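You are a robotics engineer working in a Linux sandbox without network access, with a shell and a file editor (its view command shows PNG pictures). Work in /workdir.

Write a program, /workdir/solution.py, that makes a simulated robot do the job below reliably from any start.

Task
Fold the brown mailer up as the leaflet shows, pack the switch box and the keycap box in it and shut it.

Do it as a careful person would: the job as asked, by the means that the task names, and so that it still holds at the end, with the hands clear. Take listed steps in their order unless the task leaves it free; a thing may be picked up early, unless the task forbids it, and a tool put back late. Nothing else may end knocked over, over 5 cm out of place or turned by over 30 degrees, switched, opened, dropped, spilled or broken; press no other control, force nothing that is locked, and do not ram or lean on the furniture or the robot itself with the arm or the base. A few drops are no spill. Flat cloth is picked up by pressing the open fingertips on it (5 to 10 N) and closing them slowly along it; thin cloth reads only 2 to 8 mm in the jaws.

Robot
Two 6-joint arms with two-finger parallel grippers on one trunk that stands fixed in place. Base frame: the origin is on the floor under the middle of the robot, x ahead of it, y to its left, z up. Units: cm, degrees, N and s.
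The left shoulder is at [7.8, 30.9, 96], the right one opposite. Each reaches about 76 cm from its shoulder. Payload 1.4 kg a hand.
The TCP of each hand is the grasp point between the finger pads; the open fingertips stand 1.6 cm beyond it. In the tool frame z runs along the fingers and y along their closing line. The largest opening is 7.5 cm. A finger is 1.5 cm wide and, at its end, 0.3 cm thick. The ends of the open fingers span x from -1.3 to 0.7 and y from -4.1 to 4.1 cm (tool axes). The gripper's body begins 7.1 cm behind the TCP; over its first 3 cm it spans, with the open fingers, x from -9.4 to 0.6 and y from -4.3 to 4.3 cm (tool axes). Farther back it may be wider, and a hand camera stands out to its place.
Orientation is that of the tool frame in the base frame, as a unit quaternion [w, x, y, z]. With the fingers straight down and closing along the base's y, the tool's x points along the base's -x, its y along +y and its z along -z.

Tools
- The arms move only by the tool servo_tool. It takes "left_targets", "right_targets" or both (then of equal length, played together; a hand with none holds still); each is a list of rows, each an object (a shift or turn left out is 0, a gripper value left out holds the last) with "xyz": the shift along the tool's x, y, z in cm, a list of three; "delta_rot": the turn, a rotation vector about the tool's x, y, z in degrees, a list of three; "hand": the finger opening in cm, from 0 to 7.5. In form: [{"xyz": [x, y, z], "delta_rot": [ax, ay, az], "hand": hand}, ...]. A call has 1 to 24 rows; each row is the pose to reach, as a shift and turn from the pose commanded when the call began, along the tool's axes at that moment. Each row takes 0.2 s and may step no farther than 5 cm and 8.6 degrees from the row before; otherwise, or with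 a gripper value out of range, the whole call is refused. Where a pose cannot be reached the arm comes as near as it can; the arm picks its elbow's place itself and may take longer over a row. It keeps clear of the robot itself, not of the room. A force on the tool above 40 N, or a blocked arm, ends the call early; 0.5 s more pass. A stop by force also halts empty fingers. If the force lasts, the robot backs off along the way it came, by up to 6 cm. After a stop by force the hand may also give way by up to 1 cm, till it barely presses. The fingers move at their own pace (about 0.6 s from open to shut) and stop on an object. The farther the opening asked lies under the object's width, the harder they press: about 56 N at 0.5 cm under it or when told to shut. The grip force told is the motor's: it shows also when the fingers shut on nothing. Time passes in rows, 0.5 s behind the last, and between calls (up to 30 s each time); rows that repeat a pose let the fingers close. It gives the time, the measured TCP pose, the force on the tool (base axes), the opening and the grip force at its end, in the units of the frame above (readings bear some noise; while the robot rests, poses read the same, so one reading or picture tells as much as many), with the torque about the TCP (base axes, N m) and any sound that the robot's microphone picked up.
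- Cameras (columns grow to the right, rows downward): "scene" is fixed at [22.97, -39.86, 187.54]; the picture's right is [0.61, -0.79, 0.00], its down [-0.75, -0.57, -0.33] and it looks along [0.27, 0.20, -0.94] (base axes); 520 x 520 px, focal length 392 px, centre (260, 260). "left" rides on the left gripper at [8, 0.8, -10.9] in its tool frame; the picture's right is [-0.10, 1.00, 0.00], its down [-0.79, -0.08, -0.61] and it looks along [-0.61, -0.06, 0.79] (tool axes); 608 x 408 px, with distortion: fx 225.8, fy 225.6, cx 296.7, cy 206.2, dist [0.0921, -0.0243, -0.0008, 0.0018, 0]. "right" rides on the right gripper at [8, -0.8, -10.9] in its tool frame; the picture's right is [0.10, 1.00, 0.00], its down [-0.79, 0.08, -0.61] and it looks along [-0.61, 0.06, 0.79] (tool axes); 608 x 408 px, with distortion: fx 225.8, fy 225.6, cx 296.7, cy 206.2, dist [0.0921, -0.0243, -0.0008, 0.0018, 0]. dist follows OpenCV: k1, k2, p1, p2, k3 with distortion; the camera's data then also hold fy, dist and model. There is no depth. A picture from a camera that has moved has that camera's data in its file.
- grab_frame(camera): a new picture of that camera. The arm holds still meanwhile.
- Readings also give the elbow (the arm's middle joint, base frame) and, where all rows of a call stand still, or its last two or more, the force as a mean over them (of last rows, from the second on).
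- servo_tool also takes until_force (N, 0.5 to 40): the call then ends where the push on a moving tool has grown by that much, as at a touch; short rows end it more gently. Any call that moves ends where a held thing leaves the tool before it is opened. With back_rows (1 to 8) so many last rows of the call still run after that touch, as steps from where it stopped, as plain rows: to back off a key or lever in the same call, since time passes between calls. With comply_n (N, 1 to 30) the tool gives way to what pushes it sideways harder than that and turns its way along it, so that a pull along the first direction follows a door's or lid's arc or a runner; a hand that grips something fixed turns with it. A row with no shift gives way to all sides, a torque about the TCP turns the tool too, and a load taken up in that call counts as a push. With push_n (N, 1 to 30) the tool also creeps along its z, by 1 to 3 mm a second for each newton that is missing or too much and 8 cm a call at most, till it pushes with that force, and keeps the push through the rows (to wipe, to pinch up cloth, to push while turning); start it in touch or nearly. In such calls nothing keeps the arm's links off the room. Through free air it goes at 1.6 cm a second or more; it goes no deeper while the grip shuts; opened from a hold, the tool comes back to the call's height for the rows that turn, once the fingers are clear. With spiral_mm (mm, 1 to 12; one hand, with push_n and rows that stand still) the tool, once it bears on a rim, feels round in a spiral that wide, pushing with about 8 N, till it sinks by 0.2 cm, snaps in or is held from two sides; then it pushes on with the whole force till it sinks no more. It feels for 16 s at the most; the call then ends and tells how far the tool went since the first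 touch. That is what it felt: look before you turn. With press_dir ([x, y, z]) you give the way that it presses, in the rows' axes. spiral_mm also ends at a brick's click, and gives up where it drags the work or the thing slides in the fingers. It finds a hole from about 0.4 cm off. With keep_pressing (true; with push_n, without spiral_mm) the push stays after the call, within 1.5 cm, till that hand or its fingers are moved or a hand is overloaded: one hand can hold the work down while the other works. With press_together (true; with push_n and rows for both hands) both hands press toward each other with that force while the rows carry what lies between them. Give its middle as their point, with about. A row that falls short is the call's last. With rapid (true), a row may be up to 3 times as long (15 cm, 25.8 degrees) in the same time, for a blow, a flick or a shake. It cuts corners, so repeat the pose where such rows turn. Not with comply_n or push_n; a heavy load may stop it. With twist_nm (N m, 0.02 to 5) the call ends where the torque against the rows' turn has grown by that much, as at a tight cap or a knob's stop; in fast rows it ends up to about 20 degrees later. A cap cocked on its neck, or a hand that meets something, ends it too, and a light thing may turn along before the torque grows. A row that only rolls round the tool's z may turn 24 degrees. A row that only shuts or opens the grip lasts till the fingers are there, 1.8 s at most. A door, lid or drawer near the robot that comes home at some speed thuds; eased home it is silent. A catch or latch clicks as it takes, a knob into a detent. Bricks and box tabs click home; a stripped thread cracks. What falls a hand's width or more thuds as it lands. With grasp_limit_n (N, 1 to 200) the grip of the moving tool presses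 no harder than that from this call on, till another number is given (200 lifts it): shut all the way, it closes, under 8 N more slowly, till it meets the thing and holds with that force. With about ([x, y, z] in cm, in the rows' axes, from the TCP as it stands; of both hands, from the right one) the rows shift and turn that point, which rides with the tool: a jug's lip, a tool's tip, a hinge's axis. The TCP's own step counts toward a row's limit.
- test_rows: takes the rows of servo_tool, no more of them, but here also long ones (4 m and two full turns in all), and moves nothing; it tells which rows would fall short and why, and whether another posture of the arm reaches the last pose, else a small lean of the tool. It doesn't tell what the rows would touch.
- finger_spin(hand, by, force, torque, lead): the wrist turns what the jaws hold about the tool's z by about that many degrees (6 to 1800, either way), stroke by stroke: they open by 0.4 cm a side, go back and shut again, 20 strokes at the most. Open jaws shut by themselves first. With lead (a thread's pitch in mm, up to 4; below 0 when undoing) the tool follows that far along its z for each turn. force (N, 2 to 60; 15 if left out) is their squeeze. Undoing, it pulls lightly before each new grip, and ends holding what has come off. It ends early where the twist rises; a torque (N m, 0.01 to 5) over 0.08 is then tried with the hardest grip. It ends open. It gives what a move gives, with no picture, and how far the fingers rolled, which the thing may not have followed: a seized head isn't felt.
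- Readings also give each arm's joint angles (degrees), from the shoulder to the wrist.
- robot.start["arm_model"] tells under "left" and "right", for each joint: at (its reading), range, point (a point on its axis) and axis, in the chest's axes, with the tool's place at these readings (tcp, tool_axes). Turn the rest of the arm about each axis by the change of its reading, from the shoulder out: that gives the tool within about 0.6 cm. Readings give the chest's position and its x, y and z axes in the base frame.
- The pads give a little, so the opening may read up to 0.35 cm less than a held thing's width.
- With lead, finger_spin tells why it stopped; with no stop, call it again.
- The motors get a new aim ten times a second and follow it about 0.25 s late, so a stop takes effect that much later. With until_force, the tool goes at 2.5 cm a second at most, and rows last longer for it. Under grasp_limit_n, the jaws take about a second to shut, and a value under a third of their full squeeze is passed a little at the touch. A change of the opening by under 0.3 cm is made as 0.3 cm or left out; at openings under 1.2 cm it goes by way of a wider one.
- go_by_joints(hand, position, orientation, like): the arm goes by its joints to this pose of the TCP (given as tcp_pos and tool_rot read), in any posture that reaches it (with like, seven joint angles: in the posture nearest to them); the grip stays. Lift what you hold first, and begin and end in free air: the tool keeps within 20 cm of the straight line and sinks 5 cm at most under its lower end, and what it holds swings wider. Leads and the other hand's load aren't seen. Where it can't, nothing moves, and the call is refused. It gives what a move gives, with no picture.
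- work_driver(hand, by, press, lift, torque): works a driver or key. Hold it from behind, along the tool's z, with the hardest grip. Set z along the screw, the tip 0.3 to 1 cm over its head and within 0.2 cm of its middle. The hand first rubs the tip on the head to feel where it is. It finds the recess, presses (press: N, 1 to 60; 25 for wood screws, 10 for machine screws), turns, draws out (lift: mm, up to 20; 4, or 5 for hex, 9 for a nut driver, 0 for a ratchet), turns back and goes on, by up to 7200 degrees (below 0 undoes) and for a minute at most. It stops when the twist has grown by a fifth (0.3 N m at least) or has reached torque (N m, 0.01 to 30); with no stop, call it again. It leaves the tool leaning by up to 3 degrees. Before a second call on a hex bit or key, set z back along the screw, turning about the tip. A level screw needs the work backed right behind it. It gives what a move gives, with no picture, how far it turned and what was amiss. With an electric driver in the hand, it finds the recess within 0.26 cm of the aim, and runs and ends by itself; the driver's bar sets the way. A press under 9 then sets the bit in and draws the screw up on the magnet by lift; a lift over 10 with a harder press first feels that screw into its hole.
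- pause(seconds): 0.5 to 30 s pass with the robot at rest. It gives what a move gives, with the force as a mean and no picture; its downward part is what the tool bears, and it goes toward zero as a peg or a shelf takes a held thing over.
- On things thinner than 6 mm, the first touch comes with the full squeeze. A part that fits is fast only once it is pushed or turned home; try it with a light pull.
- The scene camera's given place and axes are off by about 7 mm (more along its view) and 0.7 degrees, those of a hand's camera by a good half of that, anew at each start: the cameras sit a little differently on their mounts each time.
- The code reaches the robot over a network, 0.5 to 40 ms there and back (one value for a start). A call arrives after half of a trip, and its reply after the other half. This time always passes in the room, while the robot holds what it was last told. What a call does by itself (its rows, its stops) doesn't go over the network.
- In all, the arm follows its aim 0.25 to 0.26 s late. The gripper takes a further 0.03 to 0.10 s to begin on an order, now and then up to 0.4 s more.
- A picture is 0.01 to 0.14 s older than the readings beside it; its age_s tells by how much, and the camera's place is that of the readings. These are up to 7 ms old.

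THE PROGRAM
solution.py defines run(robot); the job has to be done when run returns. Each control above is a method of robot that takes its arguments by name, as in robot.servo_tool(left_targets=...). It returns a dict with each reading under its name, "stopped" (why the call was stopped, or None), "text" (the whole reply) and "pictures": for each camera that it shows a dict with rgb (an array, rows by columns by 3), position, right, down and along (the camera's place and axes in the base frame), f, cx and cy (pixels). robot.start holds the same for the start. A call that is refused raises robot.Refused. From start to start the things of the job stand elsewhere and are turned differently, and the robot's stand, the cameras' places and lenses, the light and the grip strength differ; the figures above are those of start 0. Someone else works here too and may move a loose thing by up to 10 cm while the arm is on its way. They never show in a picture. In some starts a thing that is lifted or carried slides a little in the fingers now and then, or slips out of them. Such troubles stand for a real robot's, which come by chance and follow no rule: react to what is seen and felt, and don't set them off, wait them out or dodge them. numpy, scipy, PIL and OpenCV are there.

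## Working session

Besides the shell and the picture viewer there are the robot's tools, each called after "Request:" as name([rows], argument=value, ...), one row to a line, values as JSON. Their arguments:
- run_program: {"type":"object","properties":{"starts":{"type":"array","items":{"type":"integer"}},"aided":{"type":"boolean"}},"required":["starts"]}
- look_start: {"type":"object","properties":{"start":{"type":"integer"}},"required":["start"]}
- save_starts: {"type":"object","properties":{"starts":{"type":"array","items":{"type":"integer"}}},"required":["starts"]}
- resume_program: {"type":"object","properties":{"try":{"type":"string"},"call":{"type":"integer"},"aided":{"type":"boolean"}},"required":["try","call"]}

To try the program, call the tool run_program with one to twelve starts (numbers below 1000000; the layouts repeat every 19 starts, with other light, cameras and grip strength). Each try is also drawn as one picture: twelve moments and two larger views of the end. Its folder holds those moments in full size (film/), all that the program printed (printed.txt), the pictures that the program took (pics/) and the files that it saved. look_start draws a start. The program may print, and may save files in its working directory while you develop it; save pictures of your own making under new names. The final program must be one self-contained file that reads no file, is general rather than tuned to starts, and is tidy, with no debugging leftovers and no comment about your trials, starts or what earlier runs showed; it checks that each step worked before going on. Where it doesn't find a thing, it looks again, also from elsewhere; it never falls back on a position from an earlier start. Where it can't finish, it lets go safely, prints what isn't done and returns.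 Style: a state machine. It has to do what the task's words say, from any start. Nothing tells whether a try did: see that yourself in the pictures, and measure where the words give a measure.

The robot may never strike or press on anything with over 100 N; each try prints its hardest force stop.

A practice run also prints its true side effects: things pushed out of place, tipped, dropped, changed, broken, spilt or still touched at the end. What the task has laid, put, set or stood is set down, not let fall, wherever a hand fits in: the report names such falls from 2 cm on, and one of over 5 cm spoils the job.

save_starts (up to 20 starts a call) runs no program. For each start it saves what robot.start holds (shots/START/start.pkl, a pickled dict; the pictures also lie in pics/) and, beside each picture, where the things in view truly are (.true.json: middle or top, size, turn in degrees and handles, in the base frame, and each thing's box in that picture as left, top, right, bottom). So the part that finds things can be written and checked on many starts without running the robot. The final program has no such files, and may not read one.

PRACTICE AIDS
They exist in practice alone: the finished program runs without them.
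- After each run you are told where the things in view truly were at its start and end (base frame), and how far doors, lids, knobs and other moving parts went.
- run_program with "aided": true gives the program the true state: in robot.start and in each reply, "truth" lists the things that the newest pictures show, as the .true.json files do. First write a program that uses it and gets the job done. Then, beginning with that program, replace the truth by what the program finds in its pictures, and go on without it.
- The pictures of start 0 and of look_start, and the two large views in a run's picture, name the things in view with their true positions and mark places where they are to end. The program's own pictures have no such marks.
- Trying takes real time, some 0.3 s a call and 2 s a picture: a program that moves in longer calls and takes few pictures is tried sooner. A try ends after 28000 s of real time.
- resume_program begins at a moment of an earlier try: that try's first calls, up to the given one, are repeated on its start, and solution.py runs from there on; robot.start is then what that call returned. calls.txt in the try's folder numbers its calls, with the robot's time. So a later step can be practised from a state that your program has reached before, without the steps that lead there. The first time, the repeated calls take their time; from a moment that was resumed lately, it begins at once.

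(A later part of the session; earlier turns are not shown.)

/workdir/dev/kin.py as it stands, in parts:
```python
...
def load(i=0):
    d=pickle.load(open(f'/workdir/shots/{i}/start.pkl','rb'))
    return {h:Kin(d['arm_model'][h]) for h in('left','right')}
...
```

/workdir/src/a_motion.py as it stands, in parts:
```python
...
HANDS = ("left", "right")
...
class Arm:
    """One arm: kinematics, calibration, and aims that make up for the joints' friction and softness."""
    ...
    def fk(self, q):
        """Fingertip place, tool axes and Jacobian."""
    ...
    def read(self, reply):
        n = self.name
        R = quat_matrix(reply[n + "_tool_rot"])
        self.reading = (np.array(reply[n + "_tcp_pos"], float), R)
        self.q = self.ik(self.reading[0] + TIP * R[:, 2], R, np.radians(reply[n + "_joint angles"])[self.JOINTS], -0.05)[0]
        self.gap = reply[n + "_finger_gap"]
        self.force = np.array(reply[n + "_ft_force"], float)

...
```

```bash
cd /workdir && cat src/e_job.py
```

```text
# ---------------------------------------------------------------- the job

PARK = Aim((33, 35, 96), lean(0, 10, 0), 7.5)
TURN = 43            # the mailer's heading while a hand reaches round its walls


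def footprint(polygons, mask=None):
    """The cells of the table map that the polygons cover."""
    mask = np.zeros(CELLS.shape[:2], np.uint8) if mask is None else mask
    for polygon in polygons:
        cv2.fillPoly(mask, [np.int32(8 * (polygon[:, :2] - CELLS[0, 0, :2])[:, ::-1])], 1, shift=3)
    return mask


class Job:
    """The state machine: each state does one step, and what is seen after it decides on the next."""

    TRIES = {"survey": 5, "calibrate": 4, "clear_table": 8, "place": 10, "pack": 8}

    def __init__(self, robot):
        self.robot, self.rig = robot, Rig(robot)
        self.sight, self.mailer = Sight(self.rig), Mailer(45, 0, 0)
        self.left, self.right = self.hands = [Hand(name, self.rig, self.mailer) for name in HANDS]
        self.boxes = [Box("switch box", 9.0, 4.6, "yellow"), Box("keycap box", 8.5, 4.0, "purple")]
        self.views, self.free, self.spot = [], None, None
        self.cleared, self.tries = False, {}
        self.state = ("survey",)

    def other(self, hand):
        return self.right if hand is self.left else self.left

    # ------------------------------------------------------------ looking

    def look(self, *hands, slack=(1.0, 1.0, 3.0)):
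        """Update the mailer from these hands' pictures; gives how far it lay from where it was thought to be."""
        before, views = self.mailer.pose.copy(), [self.sight.view(hand.name) for hand in hands]
        self.sight.track(self.mailer, views, slack)
        return np.abs((self.mailer.pose - before) / (1, 1, 4)).max()

    def approach(self, hand, *path):
        """Take a free hand along a path, and look from its end till the mailer is where it is thought to be."""
        for _ in range(3):
            hand.go(*path)
            self.rig.anchor(hand.name)
            path = path[-1:]
            if self.look(hand) < 1.5:
                return
        raise Setback("the mailer doesn't stay where it was seen")

    def park(self, *hands):
        self.rig.move({hand.name: hand.mirrored(PARK) for hand in hands})

    def leave(self, hand):
        """Let go and draw the hand out of the mailer."""
        path, hand.way_out = hand.way_out, []
        hand.relax()
        if path:
            hand.go(*gripping(hand.here().shifted(0), path[0].grip, 3), *path, speed=12)

    def survey(self):
        """Find the flat blank."""
        tries = self.tries[self.state]
        spot = Aim((33 + 3 * (tries % 2 == 0), (17, 28, 13)[(tries - 1) % 3], 103), lean(0, 15 + 3 * tries, 0), 7.5)
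        self.rig.move({hand.name: hand.mirrored(spot) for hand in self.hands})
        self.views = [self.sight.view(name) for name in HANDS]
        for pose in self.sight.search(self.mailer, self.views, range(34, 62, 7), range(-28, 29, 7), range(-180, 180, 24))[:3]:
            self.mailer.pose = pose
            for view in self.views:
                view.R, view.t, _ = view.eye.pose(view.q)
            if self.sight.fit(self.mailer, self.views, (5, 5, 10), {}, WIDE, sway=8) > 0.75:
                return ("calibrate",)
        return ("survey",)

    def calibrate(self):
        """Learn where the hands and their cameras truly are, from pictures of the blank in several postures."""
        for hand in self.hands:
            self.park(self.other(hand))
            middle = vec(np.clip(self.mailer.pose[0], 42, 50) + 2, np.clip(hand.sign * self.mailer.pose[1], -3, 12), TABLE)
            for R in (slant(-18, 14), slant(4, 44), slant(42, 8), lean(-90, 36, -85), lean(-20, 14, -40), lean(0, 22, 35)):
                camera = middle - 33 * R @ vec(-0.26, 0, 0.96)
                hand.travel(hand.mirrored(Aim(camera + R @ vec(-8, 0, 12.3), R, 7.5)))
                self.views.append(self.sight.view(hand.name))
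                if self.sight.fit(self.mailer, self.views[-1:], (0.01, 0.01, 0.01), {}, WIDE, sway=12) < 0.6:
                    self.views.pop()
                    break
        self.park(*self.hands)
        found = self.sight.fit(self.mailer, self.views, (2, 2, 4), {}, (4, 3, 3, 2), learn=True)
        sway = max(np.linalg.norm(view.eye.pose(view.q)[1] - view.t) for view in self.views)
        for hand in self.hands:
            hand.arm.resync()
        if len(self.views) < 14 or found < 0.7 or sway > 0.8:
            return ("survey",)
        self.choose_spot()
        return ("clear_table",)

    def choose_spot(self):
        """Map the free table, and choose where the mailer is folded."""
        for box in self.boxes:
            box.pose = self.sight.find_box(box, self.views)
        taken = footprint(self.mailer.polygons() + [box.corners(box.pose)[:4] for box in self.boxes if box.pose is not None])
        free = np.uint8(self.sight.bare_table(self.views)) | cv2.dilate(taken, np.ones((7, 7), np.uint8))
        self.free = cv2.morphologyEx(free, cv2.MORPH_CLOSE, np.ones((5, 5), np.uint8))
        ys = CELLS[0, :, 1]
        blocked = ys[self.free[38:60].mean(0) < 0.6]
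        right, left = max(blocked[blocked < -15], default=-60), min(blocked[blocked > 15], default=60)
        self.spot = vec(46, min(max(0, right + 29), max(left - 32, (left + right) / 2)))
        self.views = []

    # ------------------------------------------------------------ the boxes

    def find_box(self, box, hand):
        """Look for a box from above, first where it was last seen."""
        last = [] if box.pose is None else [(box.pose[0] - 6, hand.sign * box.pose[1], 92), (box.pose[0] - 9, hand.sign * box.pose[1], 101)]
        for x, y, z in last + [(36, 26, 101), (36, 8, 101), (46, 20, 101), (38, 40, 101), (40, -4, 101)]:
            hand.travel(hand.mirrored(Aim((min(x, 52), y, z), lean(0, 12, 0), 7.5)))
            pose = self.sight.find_box(box, [self.sight.view(hand.name)])
            if pose is not None:
                box.pose = pose
                return True
        return False

    def box_grip(self, box, hand, pose, lift=0.0, grip=None):
        """The aim, in the base frame, of a hand that holds the box at pose."""
        return Aim((*pose[:2], box.base + 0.65 + lift), lean(pose[2], 8, pose[2]), grip)

    def handy(self, hand, pose):
        """The pose with its heading turned, if need be, to the end that suits the hand's wrist."""
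        toward = np.degrees(np.arctan2(pose[1] - 30 * hand.sign, pose[0] - 6))
        return vec(*pose[:2], toward + (pose[2] - toward + 90) % 180 - 90)

    def pick(self, box, hand):
        """Grip a box across its width and lift it clear of the table."""
        if not self.find_box(box, hand):
            raise Setback(f"the {box.name} isn't to be seen")
        for _ in range(3):
            box.pose = self.handy(hand, box.pose)
            above = self.box_grip(box, hand, box.pose, 6, 7.5)
            hand.travel(above.shifted(6 * UP, 7.5), above)
            self.rig.anchor(hand.name)
            before, pose = box.pose, self.sight.find_box(box, [self.sight.view(hand.name)])
            if pose is None:
                raise Setback(f"the {box.name} is gone from under the hand")
            box.pose = vec(*pose[:2], before[2] + (pose[2] - before[2] + 90) % 180 - 90)
            if np.abs((box.pose - before) / (1, 1, 10)).max() < 1.5:
                break
        else:
            raise Setback(f"the {box.name} doesn't stay where it was seen")
        hand.travel(self.box_grip(box, hand, box.pose, 2.5, box.width + 2), settle=True)
        low = self.box_grip(box, hand, box.pose)
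        hand.travel(low, speed=6, settle=True)
        self.rig.move({hand.name: gripping(low, 0, 6)}, grasp_limit_n=20)
        hand.travel(low.shifted(1.0 * UP), speed=5)
        self.check_box(box, hand)

    def check_box(self, box, hand):
        if abs(hand.arm.gap - box.width + 0.1) > 0.45:
            raise Setback(f"the {box.name} isn't in the jaws")

    def set_down(self, box, hand, pose):
        low = self.box_grip(box, hand, pose, -0.1)
        hand.travel(low.shifted(0.8 * UP), speed=6, settle=True)
        self.check_box(box, hand)
        hand.travel(low, speed=2, settle=True)
        self.rig.move({hand.name: gripping(low, box.width + 1, 4)}, grasp_limit_n=200)
        hand.travel(low.shifted(3 * UP), low.shifted(10 * UP), speed=10)
        box.pose = pose

    def room(self, box):
        """For each cell of the table, how far it is from all that the folding sweeps and from other things."""
        trial, mask = Mailer(0, 0, 0), np.zeros_like(self.free)
        stops = np.array([self.mailer.pose, (*self.spot, -5), (*self.spot, TURN)])
        stops[0, 2] = wrap(stops[0, 2])
        for a, b in zip(stops, stops[1:]):
            for trial.pose in np.linspace(a, b, 25):
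                footprint(trial.polygons(), mask)
        footprint([np.array([(-4, -26), (4, -26), (4, 26), (-4, 26)]) + self.spot], mask)
        footprint([other.corners(other.pose)[:4] for other in self.boxes if other is not box and other.pose is not None], mask)
        return cv2.distanceTransform(1 - mask, cv2.DIST_L2, 5), cv2.distanceTransform(self.free, cv2.DIST_L2, 5)

    def clear_table(self):
        """Move a box out of the way of the folding, if one is in it."""
        for box, hand in zip(self.boxes, self.hands):
            if box.pose is None and not self.find_box(box, hand):
                raise Setback(f"the {box.name} isn't to be seen")
            swept, free = self.room(box)

            def margin(pose, distances):
                rim = np.linspace(box.corners(pose)[:4], np.roll(box.corners(pose)[:4], 1, 0), 5)[..., :2] - CELLS[0, 0, :2]
                return cv2.remap(distances, np.float32(rim[..., 1]), np.float32(rim[..., 0]), cv2.INTER_LINEAR).min()
            if margin(box.pose, swept) > 0.8:
                continue
            start = self.handy(hand, box.pose)
            poses = [vec(x, hand.sign * y, start[2] + turn) for x in np.arange(34, 66, 1.5) for y in np.arange(8, 46, 1.5)
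                     for turn in range(-90, 91, 30)]
            poses.sort(key=lambda pose: -min(margin(pose, swept), margin(pose, free) - 0.5, 2.5)
                       + 0.02 * np.linalg.norm((pose - start) / (1, 1, 10)))
            goal = next(pose for pose in poses if hand.reaches(self.box_grip(box, hand, pose)))
            self.pick(box, hand)
            goal[2] = box.pose[2] + (goal[2] - box.pose[2] + 90) % 180 - 90
            if not hand.reaches(self.box_grip(box, hand, goal)):
                goal[2] -= 180 * np.sign(goal[2] - box.pose[2])
            height = 1.0 if min(margin(pose, free) for pose in np.linspace(box.pose, goal, 12)) > 0.5 else 5.5
            hand.travel(self.box_grip(box, hand, box.pose, height), self.box_grip(box, hand, goal, height), speed=12)
            self.set_down(box, hand, goal)
            self.park(hand)
        self.cleared = True

    # ------------------------------------------------------------ placing the blank

    def place(self):
        """Slide the blank toward its spot between two fingertips that stand in opposite corners of its outline."""
        mailer = self.mailer
        mailer.pose[2] = wrap(mailer.pose[2])
        turn = np.clip(-5 - mailer.pose[2], -50, 50)
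        u = min((5.2, -5.2), key=lambda u: abs(mailer.pose[2] + turn / 2 + np.degrees(np.arctan2(13.3, u)) - 90) + np.sign(u * turn) * -12)
        R = lean(0, 14, 0)

        def corners(gap, height, inward=0.0, down=0.0):
            aims = {}
            turned, t = mailer.place()
            for hand in self.hands:
                out = vec(np.sign(u), 1, 0) * hand.sign
                size = np.abs(turned.T @ R[:, :2]) @ (0.6, 0.35)
                p = vec(u, 13.3, 0) * hand.sign + out * (size + gap) + height * UP
                aims[hand.name] = Aim(turned @ p + t, R, 0, turned @ (-inward * out) - down * UP)
            return aims
        for _ in range(3):
            self.rig.move(corners(0.8, 12))
            for name in HANDS:
                self.rig.anchor(name)
            if self.look(*self.hands) < 1.5:
                break
        self.rig.move(corners(0.7, 1.3))
        self.rig.settle(HANDS)
        self.rig.move(corners(0.7, 0.1, down=1.5), 2)
        self.rig.move(corners(0.0, 0.1, 1.0, 1.5), 2)
        path = []
        for mailer.pose in np.linspace(mailer.pose, (*self.spot, mailer.pose[2] + turn), 9)[1:]:
            path.append(corners(0.0, 0.1, 1.0, 1.5))
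        self.rig.move({name: [aims[name] for aims in path] for name in HANDS}, 5)
        self.rig.move({name: [corners(0.6, 0.3)[name], corners(1, 12)[name]] for name in HANDS})
        self.look(*self.hands, slack=(2, 2, 6))

    # ------------------------------------------------------------ the front and back walls

    def hold_floor(self, hand, u):
        spot = Aim((u, 3, 0.35), slant(15, 14), 0)
        self.approach(hand, spot.shifted(12 * UP, 0))
        hand.go(spot.shifted(1.5 * UP), settle=True)
        hand.way_out = [spot.shifted(UP, 0), spot.shifted(12 * UP, 0)]
        hand.go(spot, spot.shifted(0, force=-12 * UP), speed=2)

    def peel(self, hand, wall, top):
        """Bend an ear up off the table by pressing a fingertip against its end and lifting."""
        u = 7.3 if wall == "back" else -7.3

        def edge(angle, out=0.0, z=0.0, inward=0.0, lift=0.0, down=0.0):
            c, s = polar(angle)
            p = (u, 8.5 + (4.8 + out) * c + MID * s, MID + (4.8 + out) * s - MID * c + z)
            return by_finger(p, slant(8, 5), 4.5, 1, (0, -inward * c - lift * s, lift * c - inward * s - down))
        self.approach(hand, edge(0, 1, 9))
        hand.go(edge(0, 0.8, 1.2), settle=True)
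        hand.go(edge(0, 0.8), edge(0, 0.8, down=1.5), speed=2)
        hand.go(edge(0, inward=1, down=1.5), edge(0, inward=4, down=1.5), speed=1.5)
        hand.go(*(edge(angle, inward=4, lift=min(angle / 15, 1.2)) for angle in (0, 5, 10, 20, 30, 40, 50, top)), speed=4)
        hand.go(edge(top), edge(top, 2, 2), speed=8)
        hand.expect(14, **{wall + "_ear": 24})

    def take_ear(self, hand, wall, u, R, top):
        """Get a finger under an ear, which is peeled up first if it lies flat."""
        under = by_finger((u, 11.2, 0.75), R, 3.3, 1)
        for _ in range(3):
            if hand.angle(wall + "_ear") < 17:
                self.peel(hand, wall, top)
            self.approach(hand, under.shifted(vec(0, 4, 6), 3.3))
            if hand.angle(wall + "_ear") >= 17:
                hand.go(under.shifted(vec(0, 3.5, 0.2)), settle=True)
                hand.go(under, speed=5)
                return
        raise Setback(f"the {wall} ear stays flat")

    def check_pinch(self, hand, what, least=0.1, most=0.45):
        if not least < hand.arm.gap < most:
            raise Setback(f"the jaws read {hand.arm.gap:.2f} cm at {what}")

    def lift_front(self):
        """Bend the front wall up off the table by its ear."""
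< truncated lines 290-371 >
...pproach(hand, behind(min(hand.angle(name), 60) - 15).shifted(vec(0, 5, 7), 0))
        first = min(hand.angle(name), 60) - 15
        hand.go(behind(first).shifted(vec(0, 3, 3)), settle=True)
        hand.go(behind(first), speed=8)
        hand.go(*map(behind, np.linspace(first, 153, 12)[1:]), speed=4)
        self.robot.pause(seconds=3)
        hand.go(*map(behind, (135, 120, 100, 80)), speed=8)
        hand.go(backed(behind(80), 8))
        hand.expect(25, **{name: 76})
        hand.expect(10, **{wall: hand.angle(wall)})

    def fold_ears(self, hand):
        for attempt in range(3):
            for wall in ("back", "front"):
                if hand.angle(wall + "_ear") < 62:
                    self.push_ear(hand, wall)
            self.approach(hand, Aim((-2, 15, 12), slant(25, 20), 5))
            if min(hand.angle("back_ear"), hand.angle("front_ear")) >= 62:
                return
        raise Setback("the ears don't stay folded")

    @staticmethod
    def clamp_grip(grip, z=0.45, down=0.0):
        return Aim((0.7, 8.55, z), slant(0, 36), grip, -down * UP)

    def clamp_ears(self, hand):
        """Pinch both ears of a side together, standing on the floor's edge."""
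        over = self.clamp_grip(4.6, 1.8).shifted(0.2 * V, 4.6)
        hand.go(backed(over, 10), backed(over, 6), settle=True)
        hand.way_out = [backed(self.clamp_grip(3.5), 1), backed(self.clamp_grip(3.5), 10)]
        hand.go(over, speed=8)
        hand.go(self.clamp_grip(2.5, 0.8), self.clamp_grip(2.5, down=3), speed=2)
        hand.go(*gripping(self.clamp_grip(0, down=4), 0))
        self.check_pinch(hand, "the ears", 0.1, 0.75)
        hand.expect(3, back_ear=89, front_ear=89)

    def right_back(self, hand, holder):
        """Push the lid till the back wall is upright, while the holder lets the ears slide."""
        def behind(angle, out=0.0):
            R = slant(48, 18)
            return Aim(vec(5.15, 7.3 + out, MID) + rot(V, -angle) @ vec(18.8, 0, -MID) + 4 * R[:, 2] - 0.65 * R[:, 0], R, 0)
        first = hand.angle("back") + 0.7 * hand.angle("lid") - 8
        hand.go(behind(first, 7), settle=True)
        self.rig.move({hand.name: hand.world(behind(first)),
                       holder.name: [holder.world(aim) for aim in gripping(self.clamp_grip(1.6, down=6), 1.6, 5)]}, 6)
        hand.go(behind(85), behind(100), speed=6)
        holder.go(*gripping(self.clamp_grip(0, down=4), 0, 5))
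        hand.go(behind(84), behind(84, 7), speed=10)
        hand.expect(5, back=88, front=87, lid=8)

    def roll_side(self, hand, holder, hold):
        """Raise a side panel, roll it over the ears and down inside, and click its tab home."""
        def outside(angle):
            bend = max(angle - 90, 0)
            top = min(0.8 * bend, 88)
            r = np.interp(angle, [90, 130, 200, 227, 247], [3.8, 3.2, 3.2, 4, 5.1])
            off = np.interp(angle, [0, 40, 150, 180, 230], [0.8, 0.45, 0.35, 0.1, 0])
            R = slant(np.interp(angle, [0, 40, 90, 180, 220], [45, 44, 30, 5, 0]), np.interp(angle, [0, 40, 90, 130], [5, 12, 30, 38]))
            force = np.interp(angle, [0, 20, 90, 105, 200, 247], [0, 1.2, 1.5, 2.8, 3.2, 2.5])
            return by_finger(hand.on("inner", -0.7, 15.32 + r, -off, outer=angle - bend, top=top, inner=bend - top), R,
                             np.interp(angle, [135, 175, 215, 247], [0, 7, 7, 4]), -1, force * vec(0, -polar(angle)[1], polar(angle)[0]))
        pivot, tilt = vec(0, 21, 0), rot(U, -8)
        under = Aim((0, 23.3, 1.3), slant(44, 5), 0)
        self.approach(hand, Aim((0, 24, 13), slant(44, 5), 0))
        holder.go(Aim(tilt @ (hold.p - pivot) + pivot, tilt @ hold.R, 0, hold.force), speed=5, settle=True)
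        hand.go(under.shifted(2 * UP), settle=True)
        hand.go(under, under.shifted(-4.1 * V), speed=4)
        holder.go(hold, speed=4, settle=True)
        hand.go(*map(outside, (15, 30, 45, 60, 75, 90)), speed=5)
        hand.go(*map(outside, (110, 130, 150, 165, 180, 195, 210, 227, 237, 247)), speed=4)
        hand.expect(12, outer=90, top=82, inner=80)
        self.latch(hand)

    def latch(self, hand):
        """Squeeze the double wall and press it down till its tab clicks into the floor."""
        def wall(z, grip, down=0.0):
            return Aim((-0.4, 8.5, z), slant(0, 38), grip, -down * UP)
        hand.way_out = [backed(wall(1, 3.5), 1), backed(wall(1, 3.5), 11)]
        for grip in (1.0, 1.05, 0.9, 1.1):
            self.rig.heard = ""
            hand.go(*gripping(wall(1.9, 2.2), 2.2, 2), *gripping(wall(1.9, grip), grip, 5))
            if "click" not in self.rig.heard:
                hand.go(wall(0.5, None, 6), speed=2)
            hand.go(*gripping(wall(1, 2.5), 2.5, 3))
            if "click" in self.rig.heard:
                hand.expect(1.5, outer=90, top=80, inner=99, front_ear=89, back_ear=89)
                hand.latched = True
                return
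        raise Setback("the side wall's tab doesn't click in")

    def fold_sides(self):
        """Fold the four ears in and lock both side walls over them."""
        left, right = self.hands
        self.park(left)
        self.hold_front(right)
        self.check_pinch(right, "the front wall")
        right.way_out = [backed(self.front_grip(88, 3), 1), backed(self.front_grip(88, 3), 9)]
        right.go(self.front_grip(88))
        right.expect(3, front=88)
        self.carry(right, 0, self.front_grip(88))
        self.fold_ears(left)
        self.clamp_ears(left)
        self.leave(right)
        right.go(Aim((-2, 17, 18), slant(40, 20), 0))
        self.fold_ears(right)
        self.right_back(right, left)
        self.roll_side(right, left, self.clamp_grip(0, down=3))
        right.go(*gripping(self.clamp_grip(0, 1, 2), 0, 5))
        self.check_pinch(right, "the right wall", 0.6, 1.2)
        self.leave(left)
        left.expect(10, back_ear=79, front_ear=80)
        self.roll_side(left, right, self.clamp_grip(0, 1, 2))
        self.leave(left)
        self.leave(right)
        self.park(*self.hands)

    # ------------------------------------------------------------ packing

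    def turn(self, hand, yaw):
        """Turn the folded mailer by its front wall."""
        grip = self.front_grip(90, r=3.2)
        self.approach(hand, Aim((-9, 12, 16), crosswise(28), 2.6), backed(grip.shifted(0, 2.6), 9))
        hand.go(backed(grip.shifted(0, 2.6), 4.5), settle=True)
        hand.way_out = [backed(grip.shifted(0, 2.4), 1), backed(grip.shifted(0, 2.4), 9), Aim((-9, 12, 16), crosswise(28), 2.6)]
        hand.go(grip.shifted(0), *gripping(grip, 0), speed=7)
        self.check_pinch(hand, "the front wall")
        self.carry(hand, yaw, grip)
        self.leave(hand)

    def pack(self, index):
        """Turn the mailer so that the wrist clears its lid, and lay a box in its middle."""
        box, hand = self.boxes[index], self.hands[index]
        self.park(self.other(hand))
        if abs(self.mailer.pose[2] - hand.sign * TURN) > 6:
            self.turn(hand, hand.sign * TURN)
        self.pick(box, hand)

        def inside():
            return vec(*hand.world(Aim((0.2, 0, 0), np.eye(3))).p[:2], self.mailer.pose[2] - 90 * hand.sign)
        hand.travel(self.box_grip(box, hand, box.pose, 8), speed=12)
        box.base = TABLE + BOARD + box.HEIGHT * sum(other.packed for other in self.boxes)
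        over = hand.local(self.box_grip(box, hand, inside(), TABLE + 8.5 - box.base))
        self.approach(hand, over.shifted(vec(-6, 14, 0)), over.shifted(vec(-2, 4, 0)))
        self.check_box(box, hand)
        hand.go(over, settle=True)
        self.set_down(box, hand, inside())
        box.packed = True
        hand.go(over.shifted(vec(-5, 10, 6), 7.5))

    # ------------------------------------------------------------ the lid

    def hold_side(self, hand):
        def wall(grip, z, u=-2.2, down=0.0):
            return Aim((u, 8.5, z), slant(0, 48), grip, -down * UP)
        self.approach(hand, wall(3.2, 12, -6))
        hand.go(wall(3.2, 8, -3.5), settle=True)
        hand.way_out = [wall(3.2, 4.5), wall(3.2, 9.2, -4.2), wall(3.2, 13.2, -8.2)]
        hand.go(wall(3.2, 4.2), *gripping(wall(0, 4.2), 0), wall(0, 4.2, down=3), speed=8)
        self.check_pinch(hand, "the side wall", 0.6, 1.2)

    def bend_wing(self, hand):
        """Pinch a wing and swing it in."""
        def wing(angle, grip=0, lid=0.0):
            return Aim(hand.on("wing", 15.6, 9.65, MID, wing=angle, lid=lid), rot(V, 1 - lid) @ lean(angle - 90, 52, angle - 90), grip)
        self.approach(hand, backed(wing(hand.angle("wing"), 4, hand.angle("lid")), 12))
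        first = wing(hand.angle("wing"), 4, hand.angle("lid"))
        hand.go(backed(first, 6), settle=True)
        hand.go(first, *gripping(first, 0), speed=8)
        self.check_pinch(hand, "the wing")
        hand.go(*map(wing, np.linspace(hand.angle("wing"), 110, 9)[1:]), speed=4)
        hand.go(wing(100), wing(80), wing(60), *gripping(wing(60), 3, 3), backed(wing(60, 3), 8), speed=8)
        hand.expect(15, wing=55)
        hand.expect(4, lid=2)

    def squash_wing(self, hand):
        """Sweep a wing flat onto the lid between the jaws, so that it springs back to square."""
        def astride(v, grip, force=0.0, behind=0.7):
            return by_finger(hand.on("lid", 16.6, v, MID - behind, lid=0), rot(V, 1) @ crosswise(65), grip, 1, (0, -force, 0))
        self.approach(hand, backed(astride(13, 3.9), 6))
        hand.go(astride(13, 3.9), settle=True)
        for v, force in ((9.5, 1), (8, 5), (6.5, 5), (5, 3)):
            hand.push(astride(v, 3.9, force))
        hand.relax()
        hand.go(*(astride(4.5, grip, behind=0.3) for grip in (3, 2, 1, 0, 0, 0, 0)))
        self.check_pinch(hand, "the lid and its wing", 0.35, 1.0)
        hand.go(*(astride(4.5, grip, behind=0.6) for grip in (1.5, 3, 4.5, 6, 7, 7)))
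        hand.go(astride(13, 7), backed(astride(13, 7), 5))
        hand.expect(12, wing=93)
        self.look(hand)

    def bend_flap(self, hand):
        """Pinch the tuck flap from the side and swing it over."""
        def flap(angle, lid, grip=0, force=0.0):
            return Aim(hand.on("flap", 23.23, 4.6, MID, flap=angle, lid=lid), rot(V, 2 - angle - lid) @ crosswise(68), grip, (force, 0, 0))
        self.approach(hand, backed(flap(hand.angle("flap"), hand.angle("lid"), 4), 12))
        start, lid = hand.angle("flap"), hand.angle("lid")
        hand.go(backed(flap(start, lid, 4), 7), settle=True)
        hand.go(flap(start, lid, 4), *gripping(flap(start, lid), 0), speed=8)
        self.check_pinch(hand, "the tuck flap")
        hand.go(*(flap(angle, np.interp(angle, [0, 50], [lid, -12]), force=min(angle / 20, 4.5))
                  for angle in np.linspace(start, 100, 8)[1:]), speed=4)
        hand.go(flap(75, -6), flap(50, 1), *gripping(flap(50, 1), 3, 3), backed(flap(50, 1, 3), 8), speed=8)
        hand.expect(15, flap=48)
        hand.expect(5, lid=1)
        self.look(hand)

    def fold_wing(self, index):
        """Fold a wing in, and with the second one the tuck flap, while the other hand holds the mailer."""
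        hand = self.hands[index]
        holder = self.other(hand)
        if abs(self.mailer.pose[2]) > 10:
            turner = self.left if self.mailer.pose[2] > 0 else self.right
            self.park(self.other(turner))
            self.turn(turner, 0)
        self.park(hand)
        self.hold_side(holder)
        if hand.angle("wing") < 42:
            self.bend_wing(hand)
        if hand.angle("wing") < 84:
            self.squash_wing(hand)
        if min(hand.angle("wing"), holder.angle("wing")) >= 84 and hand.angle("flap") < 38:
            self.bend_flap(hand)
        self.leave(holder)

    def shut(self):
        """Bring the lid down with the flap drawn in between the jaws, and press it home."""
        hand, watcher = self.right, self.left

        def hooked(lid, flap, pitch, down=0.0):
            return by_finger(hand.on("flap", 24.33, 1.5, lid=lid, flap=flap), rot(V, -pitch) @ crosswise(42), 7.4, -1, -down * UP)

        def caged(lid, flap, along):
            front = hand.on("flap", 24.33, 1.5, lid=lid, flap=flap)
            span = hand.on("lid", 11 + along, 1.5, lid=lid) - front
            return by_finger(front, rot(V, -np.degrees(np.arctan2(span[2], span[0]))) @ crosswise(42), min(np.linalg.norm(span), 7.4), -1)
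        watcher.go(Aim((-6, 20, 16), crosswise(50), 7), Aim((2, 22, 12), crosswise(50), 7))
        self.look(watcher, hand)
        first = hooked(hand.angle("lid"), hand.angle("flap"), 15).shifted(0.25 * U, 7.4)
        hand.go(first.shifted(vec(-2, 12, 4), 7.4), first.shifted(vec(-2, 6, 3)), first.shifted(UP), settle=True)
        for step in ((4, 60, 15, 1), (12, 67, 10, 1.5), (22, 70, 2, 1.5), (32, 72, -6, 1)):
            hand.push(hooked(*step))
        for step in ((37, 82, 4.6), (40, 92, 4), (42, 102, 3.7), (45, 113, 3.7), (55, 113, 5), (65, 112, 6.3)):
            hand.push(caged(*step), speed=3, tries=2)
            hand.expect(9, lid=step[0], flap=step[1])
            self.look(watcher)
        for lid, grip, pitch, down in ((71, 5.5, 18, 2), (79, 7.4, 8, 5), (90, 7.4, 0, 8)):
            hand.push(by_finger(hand.on("lid", 17.5, 1.5, lid=lid), rot(V, -pitch) @ crosswise(42), grip, 1, -down * UP), speed=2, tries=2)
        hand.relax()
        hand.go(hand.here().shifted(8 * UP), Aim((2, 20, 14), crosswise(50), 7))
        hand.expect(15, lid=90, flap=88)
        self.look(watcher, hand)

    # ------------------------------------------------------------ the state machine

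    def next_state(self):
        """The first step that isn't done, by what is known of the mailer and the boxes."""
        mailer, fold = self.mailer, self.mailer.fold
        if not self.cleared:
            return ("clear_table",)
        if not (self.left.latched and self.right.latched):
            if fold["front"] < 18:
                off = np.abs(mailer.pose - (*self.spot, -5))
                return ("place",) if (off > (3.5, 4, 15)).any() else ("lift_front",)
            if fold["back"] < 55:
                return ("fold_front",) if fold["front"] < 66 else ("fold_back",)
            return ("fold_sides",)
        for index, box in enumerate(self.boxes):
            if not box.packed:
                return ("pack", index)
        if fold["lid"] > 84:
            return None
        for index, hand in enumerate(self.hands):
            if hand.angle("wing") < 84:
                return ("fold_wing", index)
        return ("fold_wing", 1) if fold["flap"] < 38 else ("shut",)

    def step(self):
        name, *arguments = self.state
        self.tries[self.state] = self.tries.get(self.state, 0) + 1
        if self.tries[self.state] > self.TRIES.get(name, 4):
            self.state = None
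            return
        self.state = getattr(self, name)(*arguments) or self.next_state()

    def run(self):
        while self.state:
            self.step()
        self.park(*self.hands)


def run(robot):
    Job(robot).run()
```

```bash
cd /workdir && cat dev/spy.py dev/mk dev/lg; cat solution.py | tail -80
```

```text
import pickle,io,traceback,copy,time,sys
LOG=open('log.txt','w')
def log(*a): print(*a,file=LOG,flush=True)
np.set_printoptions(suppress=True,linewidth=200,precision=1)
TN={'front wall':'front','back wall':'back','lid':'lid','tuck flap':'flap'}
for _s,_t in (('left','+'),('right','-')):
    TN.update({f'{_s} outer wall':'outer'+_t,f'{_s} wall top':'top'+_t,f'{_s} inner wall':'inner'+_t,f'{_s} front ear':'front_ear'+_t,f'{_s} back ear':'back_ear'+_t,f'{_s} lid wing':'wing'+_t})
AB={'front':'F','back':'B','lid':'L','flap':'T'}
for _t in '+-': AB.update({'outer'+_t:'o'+_t,'top'+_t:'t'+_t,'inner'+_t:'i'+_t,'front_ear'+_t:'fe'+_t,'back_ear'+_t:'be'+_t,'wing'+_t:'w'+_t})
def fm(v): return ','.join('%.1f'%x for x in v)
class Spy:
    def __init__(s,r,n=0):
        s.r=r; s.n=n; s.start=r.start; s.Refused=r.Refused; s.T={}; s.note(r.start); s.shown={}; s.pics=[]; s.trace=open('trace.txt','w')
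    def note(s,r):
        for t in r.get('truth') or []: s.T[t['name']]=t
    def folds(s): return {TN[n[13:]]:t['now'] for n,t in s.T.items() if n[13:] in TN}
    def pose(s):
        t=s.T['brown mailer']; return vec(*t['centre'][:2],wrap(t['yaw']+90))
    def tsum(s,full=False):
        t=s.T.get('brown mailer')
        if not t: return ''
        o=f"M{t['centre'][0]},{t['centre'][1]},{wrap(t['yaw']+90):.0f}"+(f" t{t['tilt']}" if t['tilt'] else '')
        for k,v in sorted(s.folds().items()):
            if abs(v-s.shown.get(k,0))>1.6 or full and abs(v)>1.6 and k[:3] not in('top',): o+=f" {AB[k]}={v:.0f}"; s.shown[k]=v
        return o
    def __getattr__(s,k):
        f=getattr(s.r,k)
        def g(**a):
            s.n+=1; r=f(**a); s.note(r)
            if k=='grab_frame': s.pics.append((s.n,a['camera']))
            odd=[l[:150] for l in r['text'].split('\n') if not l.startswith(('left_','right_','time_s','chest','left joints allow','right joints allow','stops so far','taken','grasp limit','The grip')) and l]
            if odd: log('  call',s.n,odd)
            fr=sys._getframe(1); nm=[]
            while fr:
                if isinstance(fr.f_locals.get('self'),Job) and fr.f_code.co_name in Job.__dict__ and fr.f_code.co_name not in('step','run'): nm.append(f'{fr.f_code.co_name}:{fr.f_lineno}')
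                fr=fr.f_back
            o=''
            if k=='servo_tool':
                for h in JOB.hands:
                    if h.name+'_targets' in a:
                        arm=copy.copy(h.arm); arm.read(r); p=h.local(arm.pose()).p
                        o+=f" {h.name[0]}({fm(p)}) e({fm(p-h.here().p)}) g{arm.gap:.2f}"
            print(s.n,nm[0] if nm else '',k[:4] if k!='servo_tool' else '',o,s.tsum(),file=s.trace,flush=True)
            return r
        return g
CLS=dict(Job=Job,Rig=Rig,Arm=Arm,Aim=Aim,Hand=Hand,Sight=Sight,Eye=Eye,View=View,Mailer=Mailer,Box=Box)
def dumps(o):
    b=io.BytesIO(); p=pickle.Pickler(b); p.persistent_id=lambda x: 'robot' if isinstance(x,Spy) else x.__name__ if isinstance(x,type) and x.__name__ in CLS else None
    p.dump(o); return b.getvalue()
def loads(b,robot=None):
    u=pickle.Unpickler(io.BytesIO(b)); u.persistent_load=lambda k: robot if k=='robot' else CLS[k]; return u.load()
_track=Sight.track
def track(S,m,views,slack):
    spy=JOB.robot; rec=dumps(dict(m=m,slack=slack,eyes=S.eyes,pics=spy.pics[-len(views):],pose=spy.T and spy.pose(),fold=spy.folds(),state=JOB.state)); t0=time.time()
    q=_track(S,m,views,slack); o=f"  look {spy.n} {''.join(v.eye.arm.name[0] for v in views)} q{q:.2f}"
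    if spy.T:
        open(f'look{spy.n:03d}.pk','wb').write(rec)
        d=m.pose-spy.pose(); d[2]=wrap(d[2]); bad=np.abs(d/(.8,.8,3)).max()>1; o+=f" d{fm(d)}"+'!'*int(bad)
        if bad and CHEAT: m.pose=spy.pose()
        for c,v in spy.folds().items():
            e=m.fold[c]-v
            if abs(e)>5: o+=f" {AB[c]}{m.fold[c]:.0f}/{v:.0f}"+'!'*int(abs(e)>9)
            if abs(e)>9 and CHEAT: m.fold[c]=v; m.doubt.setdefault(c,5)
        if CHEAT: m.doubt={c:min(s,5) for c,s in m.doubt.items()}; q=max(q,.9)
    else: o+=' '+fm(m.pose)+''.join(f' {AB[c]}{m.fold[c]:.0f}' for c in m.doubt if m.doubt[c]>2)
    log(o); return q
Sight.track=track
_find=Sight.find_box
def find(S,box,views):
    p=_find(S,box,views); t=JOB.robot.T.get(box.name)
    log('  box',JOB.robot.n,box.name[:3],None if p is None else fm(p) if not t else 'd'+fm([*(p[:2]-t['centre'][:2]),(p[2]-t['yaw']+90)%180-90])); return p
Sight.find_box=find
_fit=Sight.fit
def fit(S,m,views,*a,**k):
    q=_fit(S,m,views,*a,**k)
    if k.get('learn'):
        log('  calib',len(views),'q%.2f'%q,'pose',fm(m.pose),'sway',fm(10*np.percentile([np.linalg.norm(v.eye.pose(v.q)[1]-v.t) for v in views],[50,100])),'mm',fm(np.percentile([np.degrees(np.linalg.norm(log_rot(v.eye.pose(v.q)[0]@v.R.T))) for v in views],[50,100])),'deg')
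        log('   ',*[fm(np.degrees(e.arm.offset))+' mount '+fm(e.error[:3]*10) for e in S.eyes.values()])
    elif k.get('sway',1)>5 and q<.75: log('  weak',JOB.robot.n,round(q,2))
    return q
Sight.fit=fit
_step=Job.step
def step(J):
    spy=J.robot; log('==',*J.state,'call',spy.n,'t%.0f'%J.rig.reply['time_s'],spy.tsum(True))
    if J.state[0]!='calibrate': open(f'st{spy.n:03d}.st','wb').write(dumps((J,spy.n,spy.T)))
    if J.state[0]==UNTIL: J.state=None; return
    _step(J)
Job.step=step
def run(robot):
    global JOB
    spy=Spy(robot)
    if STATE:
        JOB,spy.n,T=loads(STATE,spy); spy.T={**T,**spy.T}; JOB.rig.reply=robot.start
    else: JOB=Job(spy)
    try: JOB.run(); log('END',spy.n,spy.tsum(True),*[f"{b.name[:3]} {fm(spy.T[b.name]['centre'])}" for b in JOB.boxes if b.name in spy.T])
    except Exception as e:
        log('FAIL',spy.n,type(e).__name__,str(e)[:150],[f'{f.name}:{f.lineno}' for f in traceback.extract_tb(e.__traceback__)[4:]],spy.tsum(True))
        for c in ('left','right','scene'): robot.grab_frame(camera=c)
#!/bin/bash
# mk CHEAT UNTIL [statefile]
cd /workdir; cat src/[a-z]_*.py dev/spy.py > solution.py
python3 - "$@" >> solution.py <<'P'
import sys
a=sys.argv[1:]+['']*3
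print('CHEAT=',int(a[0] or 0)); print('UNTIL=',repr(a[1])); print('STATE=',open(a[2],'rb').read() if a[2] else None)
P
python3 -m py_compile solution.py
#!/bin/bash
# lg N : logs of the last N runs
cd /workdir; for R in $(ls -d runs/* | tail -${1:-1}); do echo "#### $R"; grep -E "${2:-.}" $R/log.txt | cut -c1-260 | tr '\n' '|' | sed 's/|==/\n==/g; s/|FAIL/\nFAIL/; s/|END/\nEND/; s/|  */| /g'; echo; done
        rows = {h: [] for h in paths}
        for k in range(max(map(len, paths.values()))):
            legs = {h: (self.arms[h].goal, p[min(k, len(p) - 1)]) for h, p in paths.items()}
            count = max(max(np.linalg.norm(b.p - a.p) / (0.2 * speed), np.linalg.norm(log_rot(a.R.T @ b.R)) / 0.11,
                            np.linalg.norm(b.force - a.force) / 2.0, 1) for a, b in legs.values())
            count = int(np.ceil(count - 1e-6))
            for i in range(1, count + 1):
                for h, (a, b) in legs.items():
                    rows[h].append((*self.arms[h].command(a.toward(b, i / count)), b.grip))
        self.send(rows, options)

    def send(self, rows, options):
        rows = self.subdivide(rows)
        for first in range(0, len(next(iter(rows.values()))), 24):
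            targets = {}
            for h, line in rows.items():
                p0, R0 = self.arms[h].sent
                targets[h + "_targets"] = [
                    {"xyz": (R0.T @ (p - p0)).tolist(), "delta_rot": np.degrees(log_rot(R0.T @ R)).tolist(),
                     **({} if grip is None else {"hand": float(grip)})} for p, R, grip in line[first:first + 24]]
                self.arms[h].sent = line[first:first + 24][-1][:2]
            self.take(self.robot.servo_tool(**targets, **options))
            if self.reply["stopped"] or "out of reach" in self.reply["text"]:
                for h in rows:
                    self.arms[h].resync()
                raise Blocked(self.reply["stopped"] or
                              next(line for line in self.reply["text"].split("\n") if "out of reach" in line))

    def subdivide(self, rows):
        """Split the rows that step farther than the servo allows."""
        last = {h: Aim(*self.arms[h].sent) for h in rows}
        out = {h: [] for h in rows}
        for step in zip(*rows.values()):
            aims = {h: Aim(*row) for h, row in zip(rows, step)}
            count = int(1 + max(max(np.linalg.norm(a.p - last[h].p) / 4.7, np.linalg.norm(log_rot(last[h].R.T @ a.R)) / 0.14)
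                                for h, a in aims.items()))
            for h, a in aims.items():
                out[h] += [(b.p, b.R, b.grip) for b in (last[h].toward(a, (i + 1) / count) for i in range(count))]
            last = aims
        return out

    def settle(self, hands, within=0.15, tries=3):
        """Bring the hands onto their aims by what the readings tell."""
        for _ in range(tries):
            off = [self.arms[h] for h in hands if np.linalg.norm(self.arms[h].miss()) > within]
            if not off:
                break
            for arm in off:
                arm.correct()
            self.move({arm.name: arm.goal for arm in off})

    def anchor(self, hand):
        """In free air, give the servo an absolute aim; rows count from it."""
        self.arms[hand].resync()
        self.take(self.robot.go_by_joints(hand=hand, position=self.reply[hand + "_tcp_pos"],
                                          orientation=self.reply[hand + "_tool_rot"],
                                          like=self.reply[hand + "_joint angles"]))

import pickle
def run(robot):
    g=Rig(robot); rng=np.random.default_rng(1); D=[]
    for h in HANDS: g.anchor(h)
    cur={}
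    def cmd(a,aim):
        q=a.ik(aim.p,aim.R,a.q_goal,np.radians(5))[0]; a.goal,a.q_goal=aim,q; cur.setdefault(a.name,[]).append(q)
        p,R,_=a.fk(q); return p-TIP*R[:,2],R
    Arm.command=cmd
    def mv(A,speed,kind):
        cur.clear()
        P={h:Aim(m@A.p,m@A.R@m,0) for h,m in (('left',np.eye(3)),('right',np.diag([1.,-1,1])))}
        try: g.move(P,speed)
        except Blocked as e: print(e); [g.anchor(h) for h in HANDS]; return
        D.append({h:(np.array(cur[h]),g.arms[h].q.copy(),kind,speed,g.arms[h].force) for h in HANDS})
    mv(Aim((35,22,96),lean(0,10,0)),18,'big')
    for k in range(22):
        A=Aim((rng.uniform(40,62),rng.uniform(17,26),rng.uniform(85,92)),rot((1,0,0),-rng.uniform(-5,45))@lean(0,rng.uniform(0,45),0))
        mv(A,18,'big')
        for j in range(3):
            d=unit(rng.normal(size=3))*rng.uniform(.5,3); A=Aim(A.p+d,exp_rot(rng.normal(size=3)*.02*(j==1))@A.R); mv(A,(8,3,18)[j],'small')
    pickle.dump(D,open('fr.pk','wb'))
```

```bash
cd /workdir && sed -n 285,375p src/e_job.py
```

```text
        if not least < hand.arm.gap < most:
            raise Setback(f"the jaws read {hand.arm.gap:.2f} cm at {what}")

    def lift_front(self):
        """Bend the front wall up off the table by its ear."""
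        hand = self.left

        def ear(angle, grip=0):
            return Aim(hand.on("front_ear", -7.4, 10.7, MID, front_ear=42, front=angle), rot(V, angle) @ slant(48, 42), grip)
        self.hold_floor(self.right, -3)
        self.take_ear(hand, "front", -7.4, slant(46, 40), 60)
        hand.go(*gripping(ear(0), 0, 5))
        self.check_pinch(hand, "the front ear")
        hand.go(*(ear(angle).shifted(0, 0, -min(angle / 15, 2) * UP) for angle in (15, 30, 45, 58, 68)), speed=4)
        hand.go(ear(50), *gripping(ear(33), 0, 1), *gripping(ear(33), 3, 3), backed(ear(33, 3), 6), speed=8)
        hand.expect(12, front=27, front_ear=24)
        self.leave(self.right)
        self.park(self.right)
        self.look(hand)

    @staticmethod
    def front_grip(angle, grip=0, down=0.0, r=2.2):
        c, s = polar(angle)
        return Aim((-5.15 - r * c, 3, MID + r * s), rot(V, max(angle, 45) - 90) @ crosswise(28), grip, -down * UP)

    def hold_front(self, hand):
        """Pinch the front wall from above."""
        self.approach(hand, backed(self.front_grip(max(hand.angle("front"), 36), 3.2), 10))
        angle = max(hand.angle("front"), 36)
        hand.go(backed(self.front_grip(angle, 3.2), 5), settle=True)
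        hand.go(self.front_grip(angle), *gripping(self.front_grip(max(angle, 45)), 0), speed=7)

    def carry(self, hand, yaw, aim):
        """Slide the mailer, held with the hand at aim, to its spot and to a heading."""
        path, start = [], self.mailer.pose.copy()
        for self.mailer.pose in np.linspace(start, (*self.spot, yaw), 2 + int(abs(yaw - start[2]) / 12))[1:]:
            path.append(hand.world(aim))
        hand.travel(*path, speed=8, settle=True)

    def fold_front(self):
        """Turn the mailer by its front wall, and bend the wall well over so that it stays up."""
        hand = self.left
        self.hold_front(hand)
        self.check_pinch(hand, "the front wall")
        hand.go(self.front_grip(60, down=2), self.front_grip(75, down=2), speed=5)
        self.carry(hand, TURN, self.front_grip(60))
        hand.go(*(self.front_grip(angle, down=3) for angle in (75, 100, 120, 135, 146)), speed=4)
        self.robot.pause(seconds=14)
        hand.go(self.front_grip(120, down=1), self.front_grip(88, down=1), speed=4)
        hand.go(*gripping(self.front_grip(86), 3, 3), backed(self.front_grip(86, 3), 9))
        hand.expect(10, front=82, front_ear=10)
        self.approach(hand, Aim((0, 17, 13), slant(20, 5), 4.5))

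    def fold_back(self):
        """Swing the back wall and the lid up by the back ear."""
        hand = self.left

        def ear(angle, grip=0, down=0.0):
            bend = np.interp(angle, [0, 45, 80, 120], [55, 22, 0, -15])
            return Aim(hand.on("back_ear", 8.6, 11.3, MID, back_ear=bend, back=angle),
                       rot(V, -angle) @ slant(90 - bend, -32), grip, -down * UP)
        self.hold_floor(self.right, 1.5)
        self.take_ear(hand, "back", 8.6, slant(42, -20), 65)
        hand.go(ear(0, 2.5), *gripping(ear(0), 0), speed=5)
        self.check_pinch(hand, "the back ear")
        self.leave(self.right)
        self.park(self.right)
        hand.go(*(ear(angle, down=min(angle / 10, 3)) for angle in (15, 30, 45, 60, 75, 90, 105, 120, 135, 146)), speed=4)
        self.robot.pause(seconds=14)
        hand.go(*(ear(angle, down=1) for angle in (125, 105, 85)), speed=5)
        hand.go(*gripping(ear(85), 3, 3), backed(ear(85, 3), 7))
        hand.expect(10, back=80, back_ear=-4)
        hand.expect(5, lid=3)
        self.approach(hand, Aim((1, 19, 15), slant(38, 8), 7.5))

    # ------------------------------------------------------------ the ears and the side walls

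    def push_ear(self, hand, wall):
        """Push an ear in, far past square, so that it springs back to about square."""
        name, sign = wall + "_ear", 1 if wall == "back" else -1
        inward, forward = {"back": ((48, 48, 48, 48, 35, 15), (0, 5, 10, 25, 42, 50)),
                           "front": ((10, 10, 20, 25, 30, 30), (42, 40, 35, 30, 25, 18))}[wall]

        def behind(angle):
            R = slant(*(np.interp(angle, np.arange(0, 151, 30), turns) for turns in (inward, forward)))
            return Aim(hand.on(name, 7.75 * sign, 11.9, -0.5, **{name: angle}), R, 0)
        self.approach(hand, behind(min(hand.angle(name), 60) - 15).shifted(vec(0, 5, 7), 0))
        first = min(hand.angle(name), 60) - 15
        hand.go(behind(first).shifted(vec(0, 3, 3)), settle=True)
        hand.go(behind(first), speed=8)
        hand.go(*map(behind, np.linspace(first, 153, 12)[1:]), speed=4)
```

```bash
cd /workdir && cat > dev/fr.py <<'E'
import pickle,numpy as np
np.set_printoptions(suppress=True,linewidth=200,precision=2)
exec(open('src/a_motion.py').read())
for s in (15,3,28):
    D=pickle.load(open(f'runs/059_start{s}/fr.pk','rb'))
    st=pickle.load(open(f'shots/{s%19}/start.pkl','rb'))
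    for h in HANDS:
        A=Arm(h,st); rows=[]; prev=None; lead=np.zeros(6)
        for d in D:
            qs,q,kind,sp,f=d[h]
            for x in qs:
                if prev is not None: lead=np.clip(lead+6*(x-prev)/np.radians(.5),-1,1)
                prev=x
            _,R,J=A.fk(qs[-1]); sh=abs(J[2,1]-np.cross(J[3:,1],13*R[:,2])[2])
            rows.append((np.degrees(q-qs[-1]),lead.copy(),sh,kind=='big'))
        E=np.array([r[0] for r in rows]); L=np.array([r[1] for r in rows]); S=np.array([r[2] for r in rows]); B=np.array([r[3] for r in rows])
        print(s,h,len(rows),'sh',S.min().round(),S.max().round())
        for nm,m in (('big',B),('small',~B)):
            o=[]
            for j in range(6):
                X=np.c_[np.ones(m.sum()),L[m,j]]; c=np.linalg.lstsq(X,E[m,j],rcond=None)[0]; o.append((*c,np.std(E[m,j]-X@c)))
            o=np.array(o); print('  ',nm,'bias',o[:,0],'lag',-o[:,1],'res',o[:,2])
E
python3 dev/fr.py
```

```text
15 left 89 sh 24.0 48.0
   big bias [ 0.01  0.14 -0.02  0.08  0.08  0.02] lag [0.32 0.73 0.5  0.25 0.46 0.38] res [0.07 0.44 0.53 0.38 0.19 0.13]
   small bias [-0.06  0.13 -0.04  0.11  0.05 -0.05] lag [0.26 0.7  0.38 0.34 0.25 0.32] res [0.13 0.4  0.61 0.38 0.27 0.2 ]
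15 right 89 sh 24.0 48.0
   big bias [-0.01  0.22 -0.21  0.12  0.02 -0.01] lag [0.26 0.78 0.5  0.59 0.46 0.38] res [0.09 0.33 0.46 0.29 0.17 0.19]
   small bias [-0.03  0.17 -0.04 -0.07  0.05 -0.06] lag [0.26 0.72 0.55 0.64 0.3  0.31] res [0.13 0.42 0.49 0.57 0.28 0.21]
3 left 89 sh 24.0 48.0
   big bias [-0.06 -0.05  0.27 -0.19  0.04 -0.08] lag [0.29 1.01 0.85 0.71 0.45 0.5 ] res [0.14 0.59 1.09 0.75 0.2  0.21]
   small bias [-0.05 -0.01  0.25 -0.35  0.07 -0.06] lag [0.25 0.86 0.75 0.91 0.26 0.38] res [0.16 0.51 0.79 1.66 0.29 0.25]
3 right 89 sh 24.0 48.0
   big bias [ 0.02  0.19 -0.14  0.14  0.07  0.02] lag [0.26 0.75 0.64 0.36 0.46 0.34] res [0.19 0.39 0.54 0.48 0.22 0.22]
   small bias [-0.03  0.17 -0.07  0.19  0.05 -0.06] lag [0.25 0.7  0.5  0.51 0.26 0.3 ] res [0.18 0.43 0.57 0.41 0.3  0.27]
28 left 89 sh 24.0 48.0
   big bias [-0.04  0.09 -0.03  0.05  0.05 -0.07] lag [0.3  0.91 0.71 0.44 0.46 0.36] res [0.09 0.27 0.54 0.37 0.12 0.19]
   small bias [-0.07  0.13  0.09  0.03  0.02 -0.08] lag [0.25 0.77 0.62 0.47 0.29 0.32] res [0.14 0.36 0.53 0.34 0.33 0.19]
28 right 89 sh 24.0 48.0
   big bias [-0.01  0.19 -0.13  0.22  0.04 -0.03] lag [0.32 0.72 0.56 0.22 0.52 0.37] res [0.08 0.54 0.59 0.59 0.16 0.11]
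   small bias [-0.06  0.11  0.02  0.12  0.02 -0.05] lag [0.25 0.74 0.51 0.36 0.27 0.26] res [0.13 0.38 0.48 0.37 0.31 0.17]
```

```bash
cd /workdir && cat > dev/fr.py <<'E'
import pickle,numpy as np,cv2
np.set_printoptions(suppress=True,linewidth=200,precision=2)
exec(open('src/a_motion.py').read())
ALL={}
for s in (15,3,28):
    D=pickle.load(open(f'runs/059_start{s}/fr.pk','rb'))
    st=pickle.load(open(f'shots/{s%19}/start.pkl','rb'))
    for h in HANDS:
        A=Arm(h,st); rows=[]; prev=None
        for d in D:
            qs,q,kind,sp,f=d[h]
            step=np.degrees(qs[-1]-prev) if prev is not None else np.zeros(6); prev=qs[-1]
            p,R,J=A.fk(qs[-1])
            rows.append((np.degrees(q-qs[-1]),step,np.degrees(qs[-1]),kind=='big',A.fk(q)[0]-p,np.degrees(qs[-1]-qs[-2]) if len(qs)>1 else step))
        ALL[s,h]=[np.array(x) for x in zip(*rows)]
if __name__=='__main__':
    W=190
    im=np.full((W*6,W*6,3),255,np.uint8)
    for r,(k,(E,S,Q,B,P,_)) in enumerate(ALL.items()):
        for j in range(6):
            o=np.array([j*W+W/2,r*W+W/2]); cv2.line(im,(j*W,int(o[1])),(j*W+W,int(o[1])),(200,200,200)); cv2.line(im,(int(o[0]),r*W),(int(o[0]),r*W+W),(200,200,200))
            cv2.rectangle(im,(j*W,r*W),(j*W+W,r*W+W),(0,0,0))
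            for e,s,b in zip(E[:,j],S[:,j],B):
                cv2.circle(im,(int(o[0]+np.arcsinh(s/1.)*22),int(o[1]-np.clip(e,-2.3,2.3)*40)),2,(0,0,255) if b else (255,0,0),-1)
    cv2.imwrite('tmp/a.png',im)
E
python3 dev/fr.py
```

```text
(no output)
```

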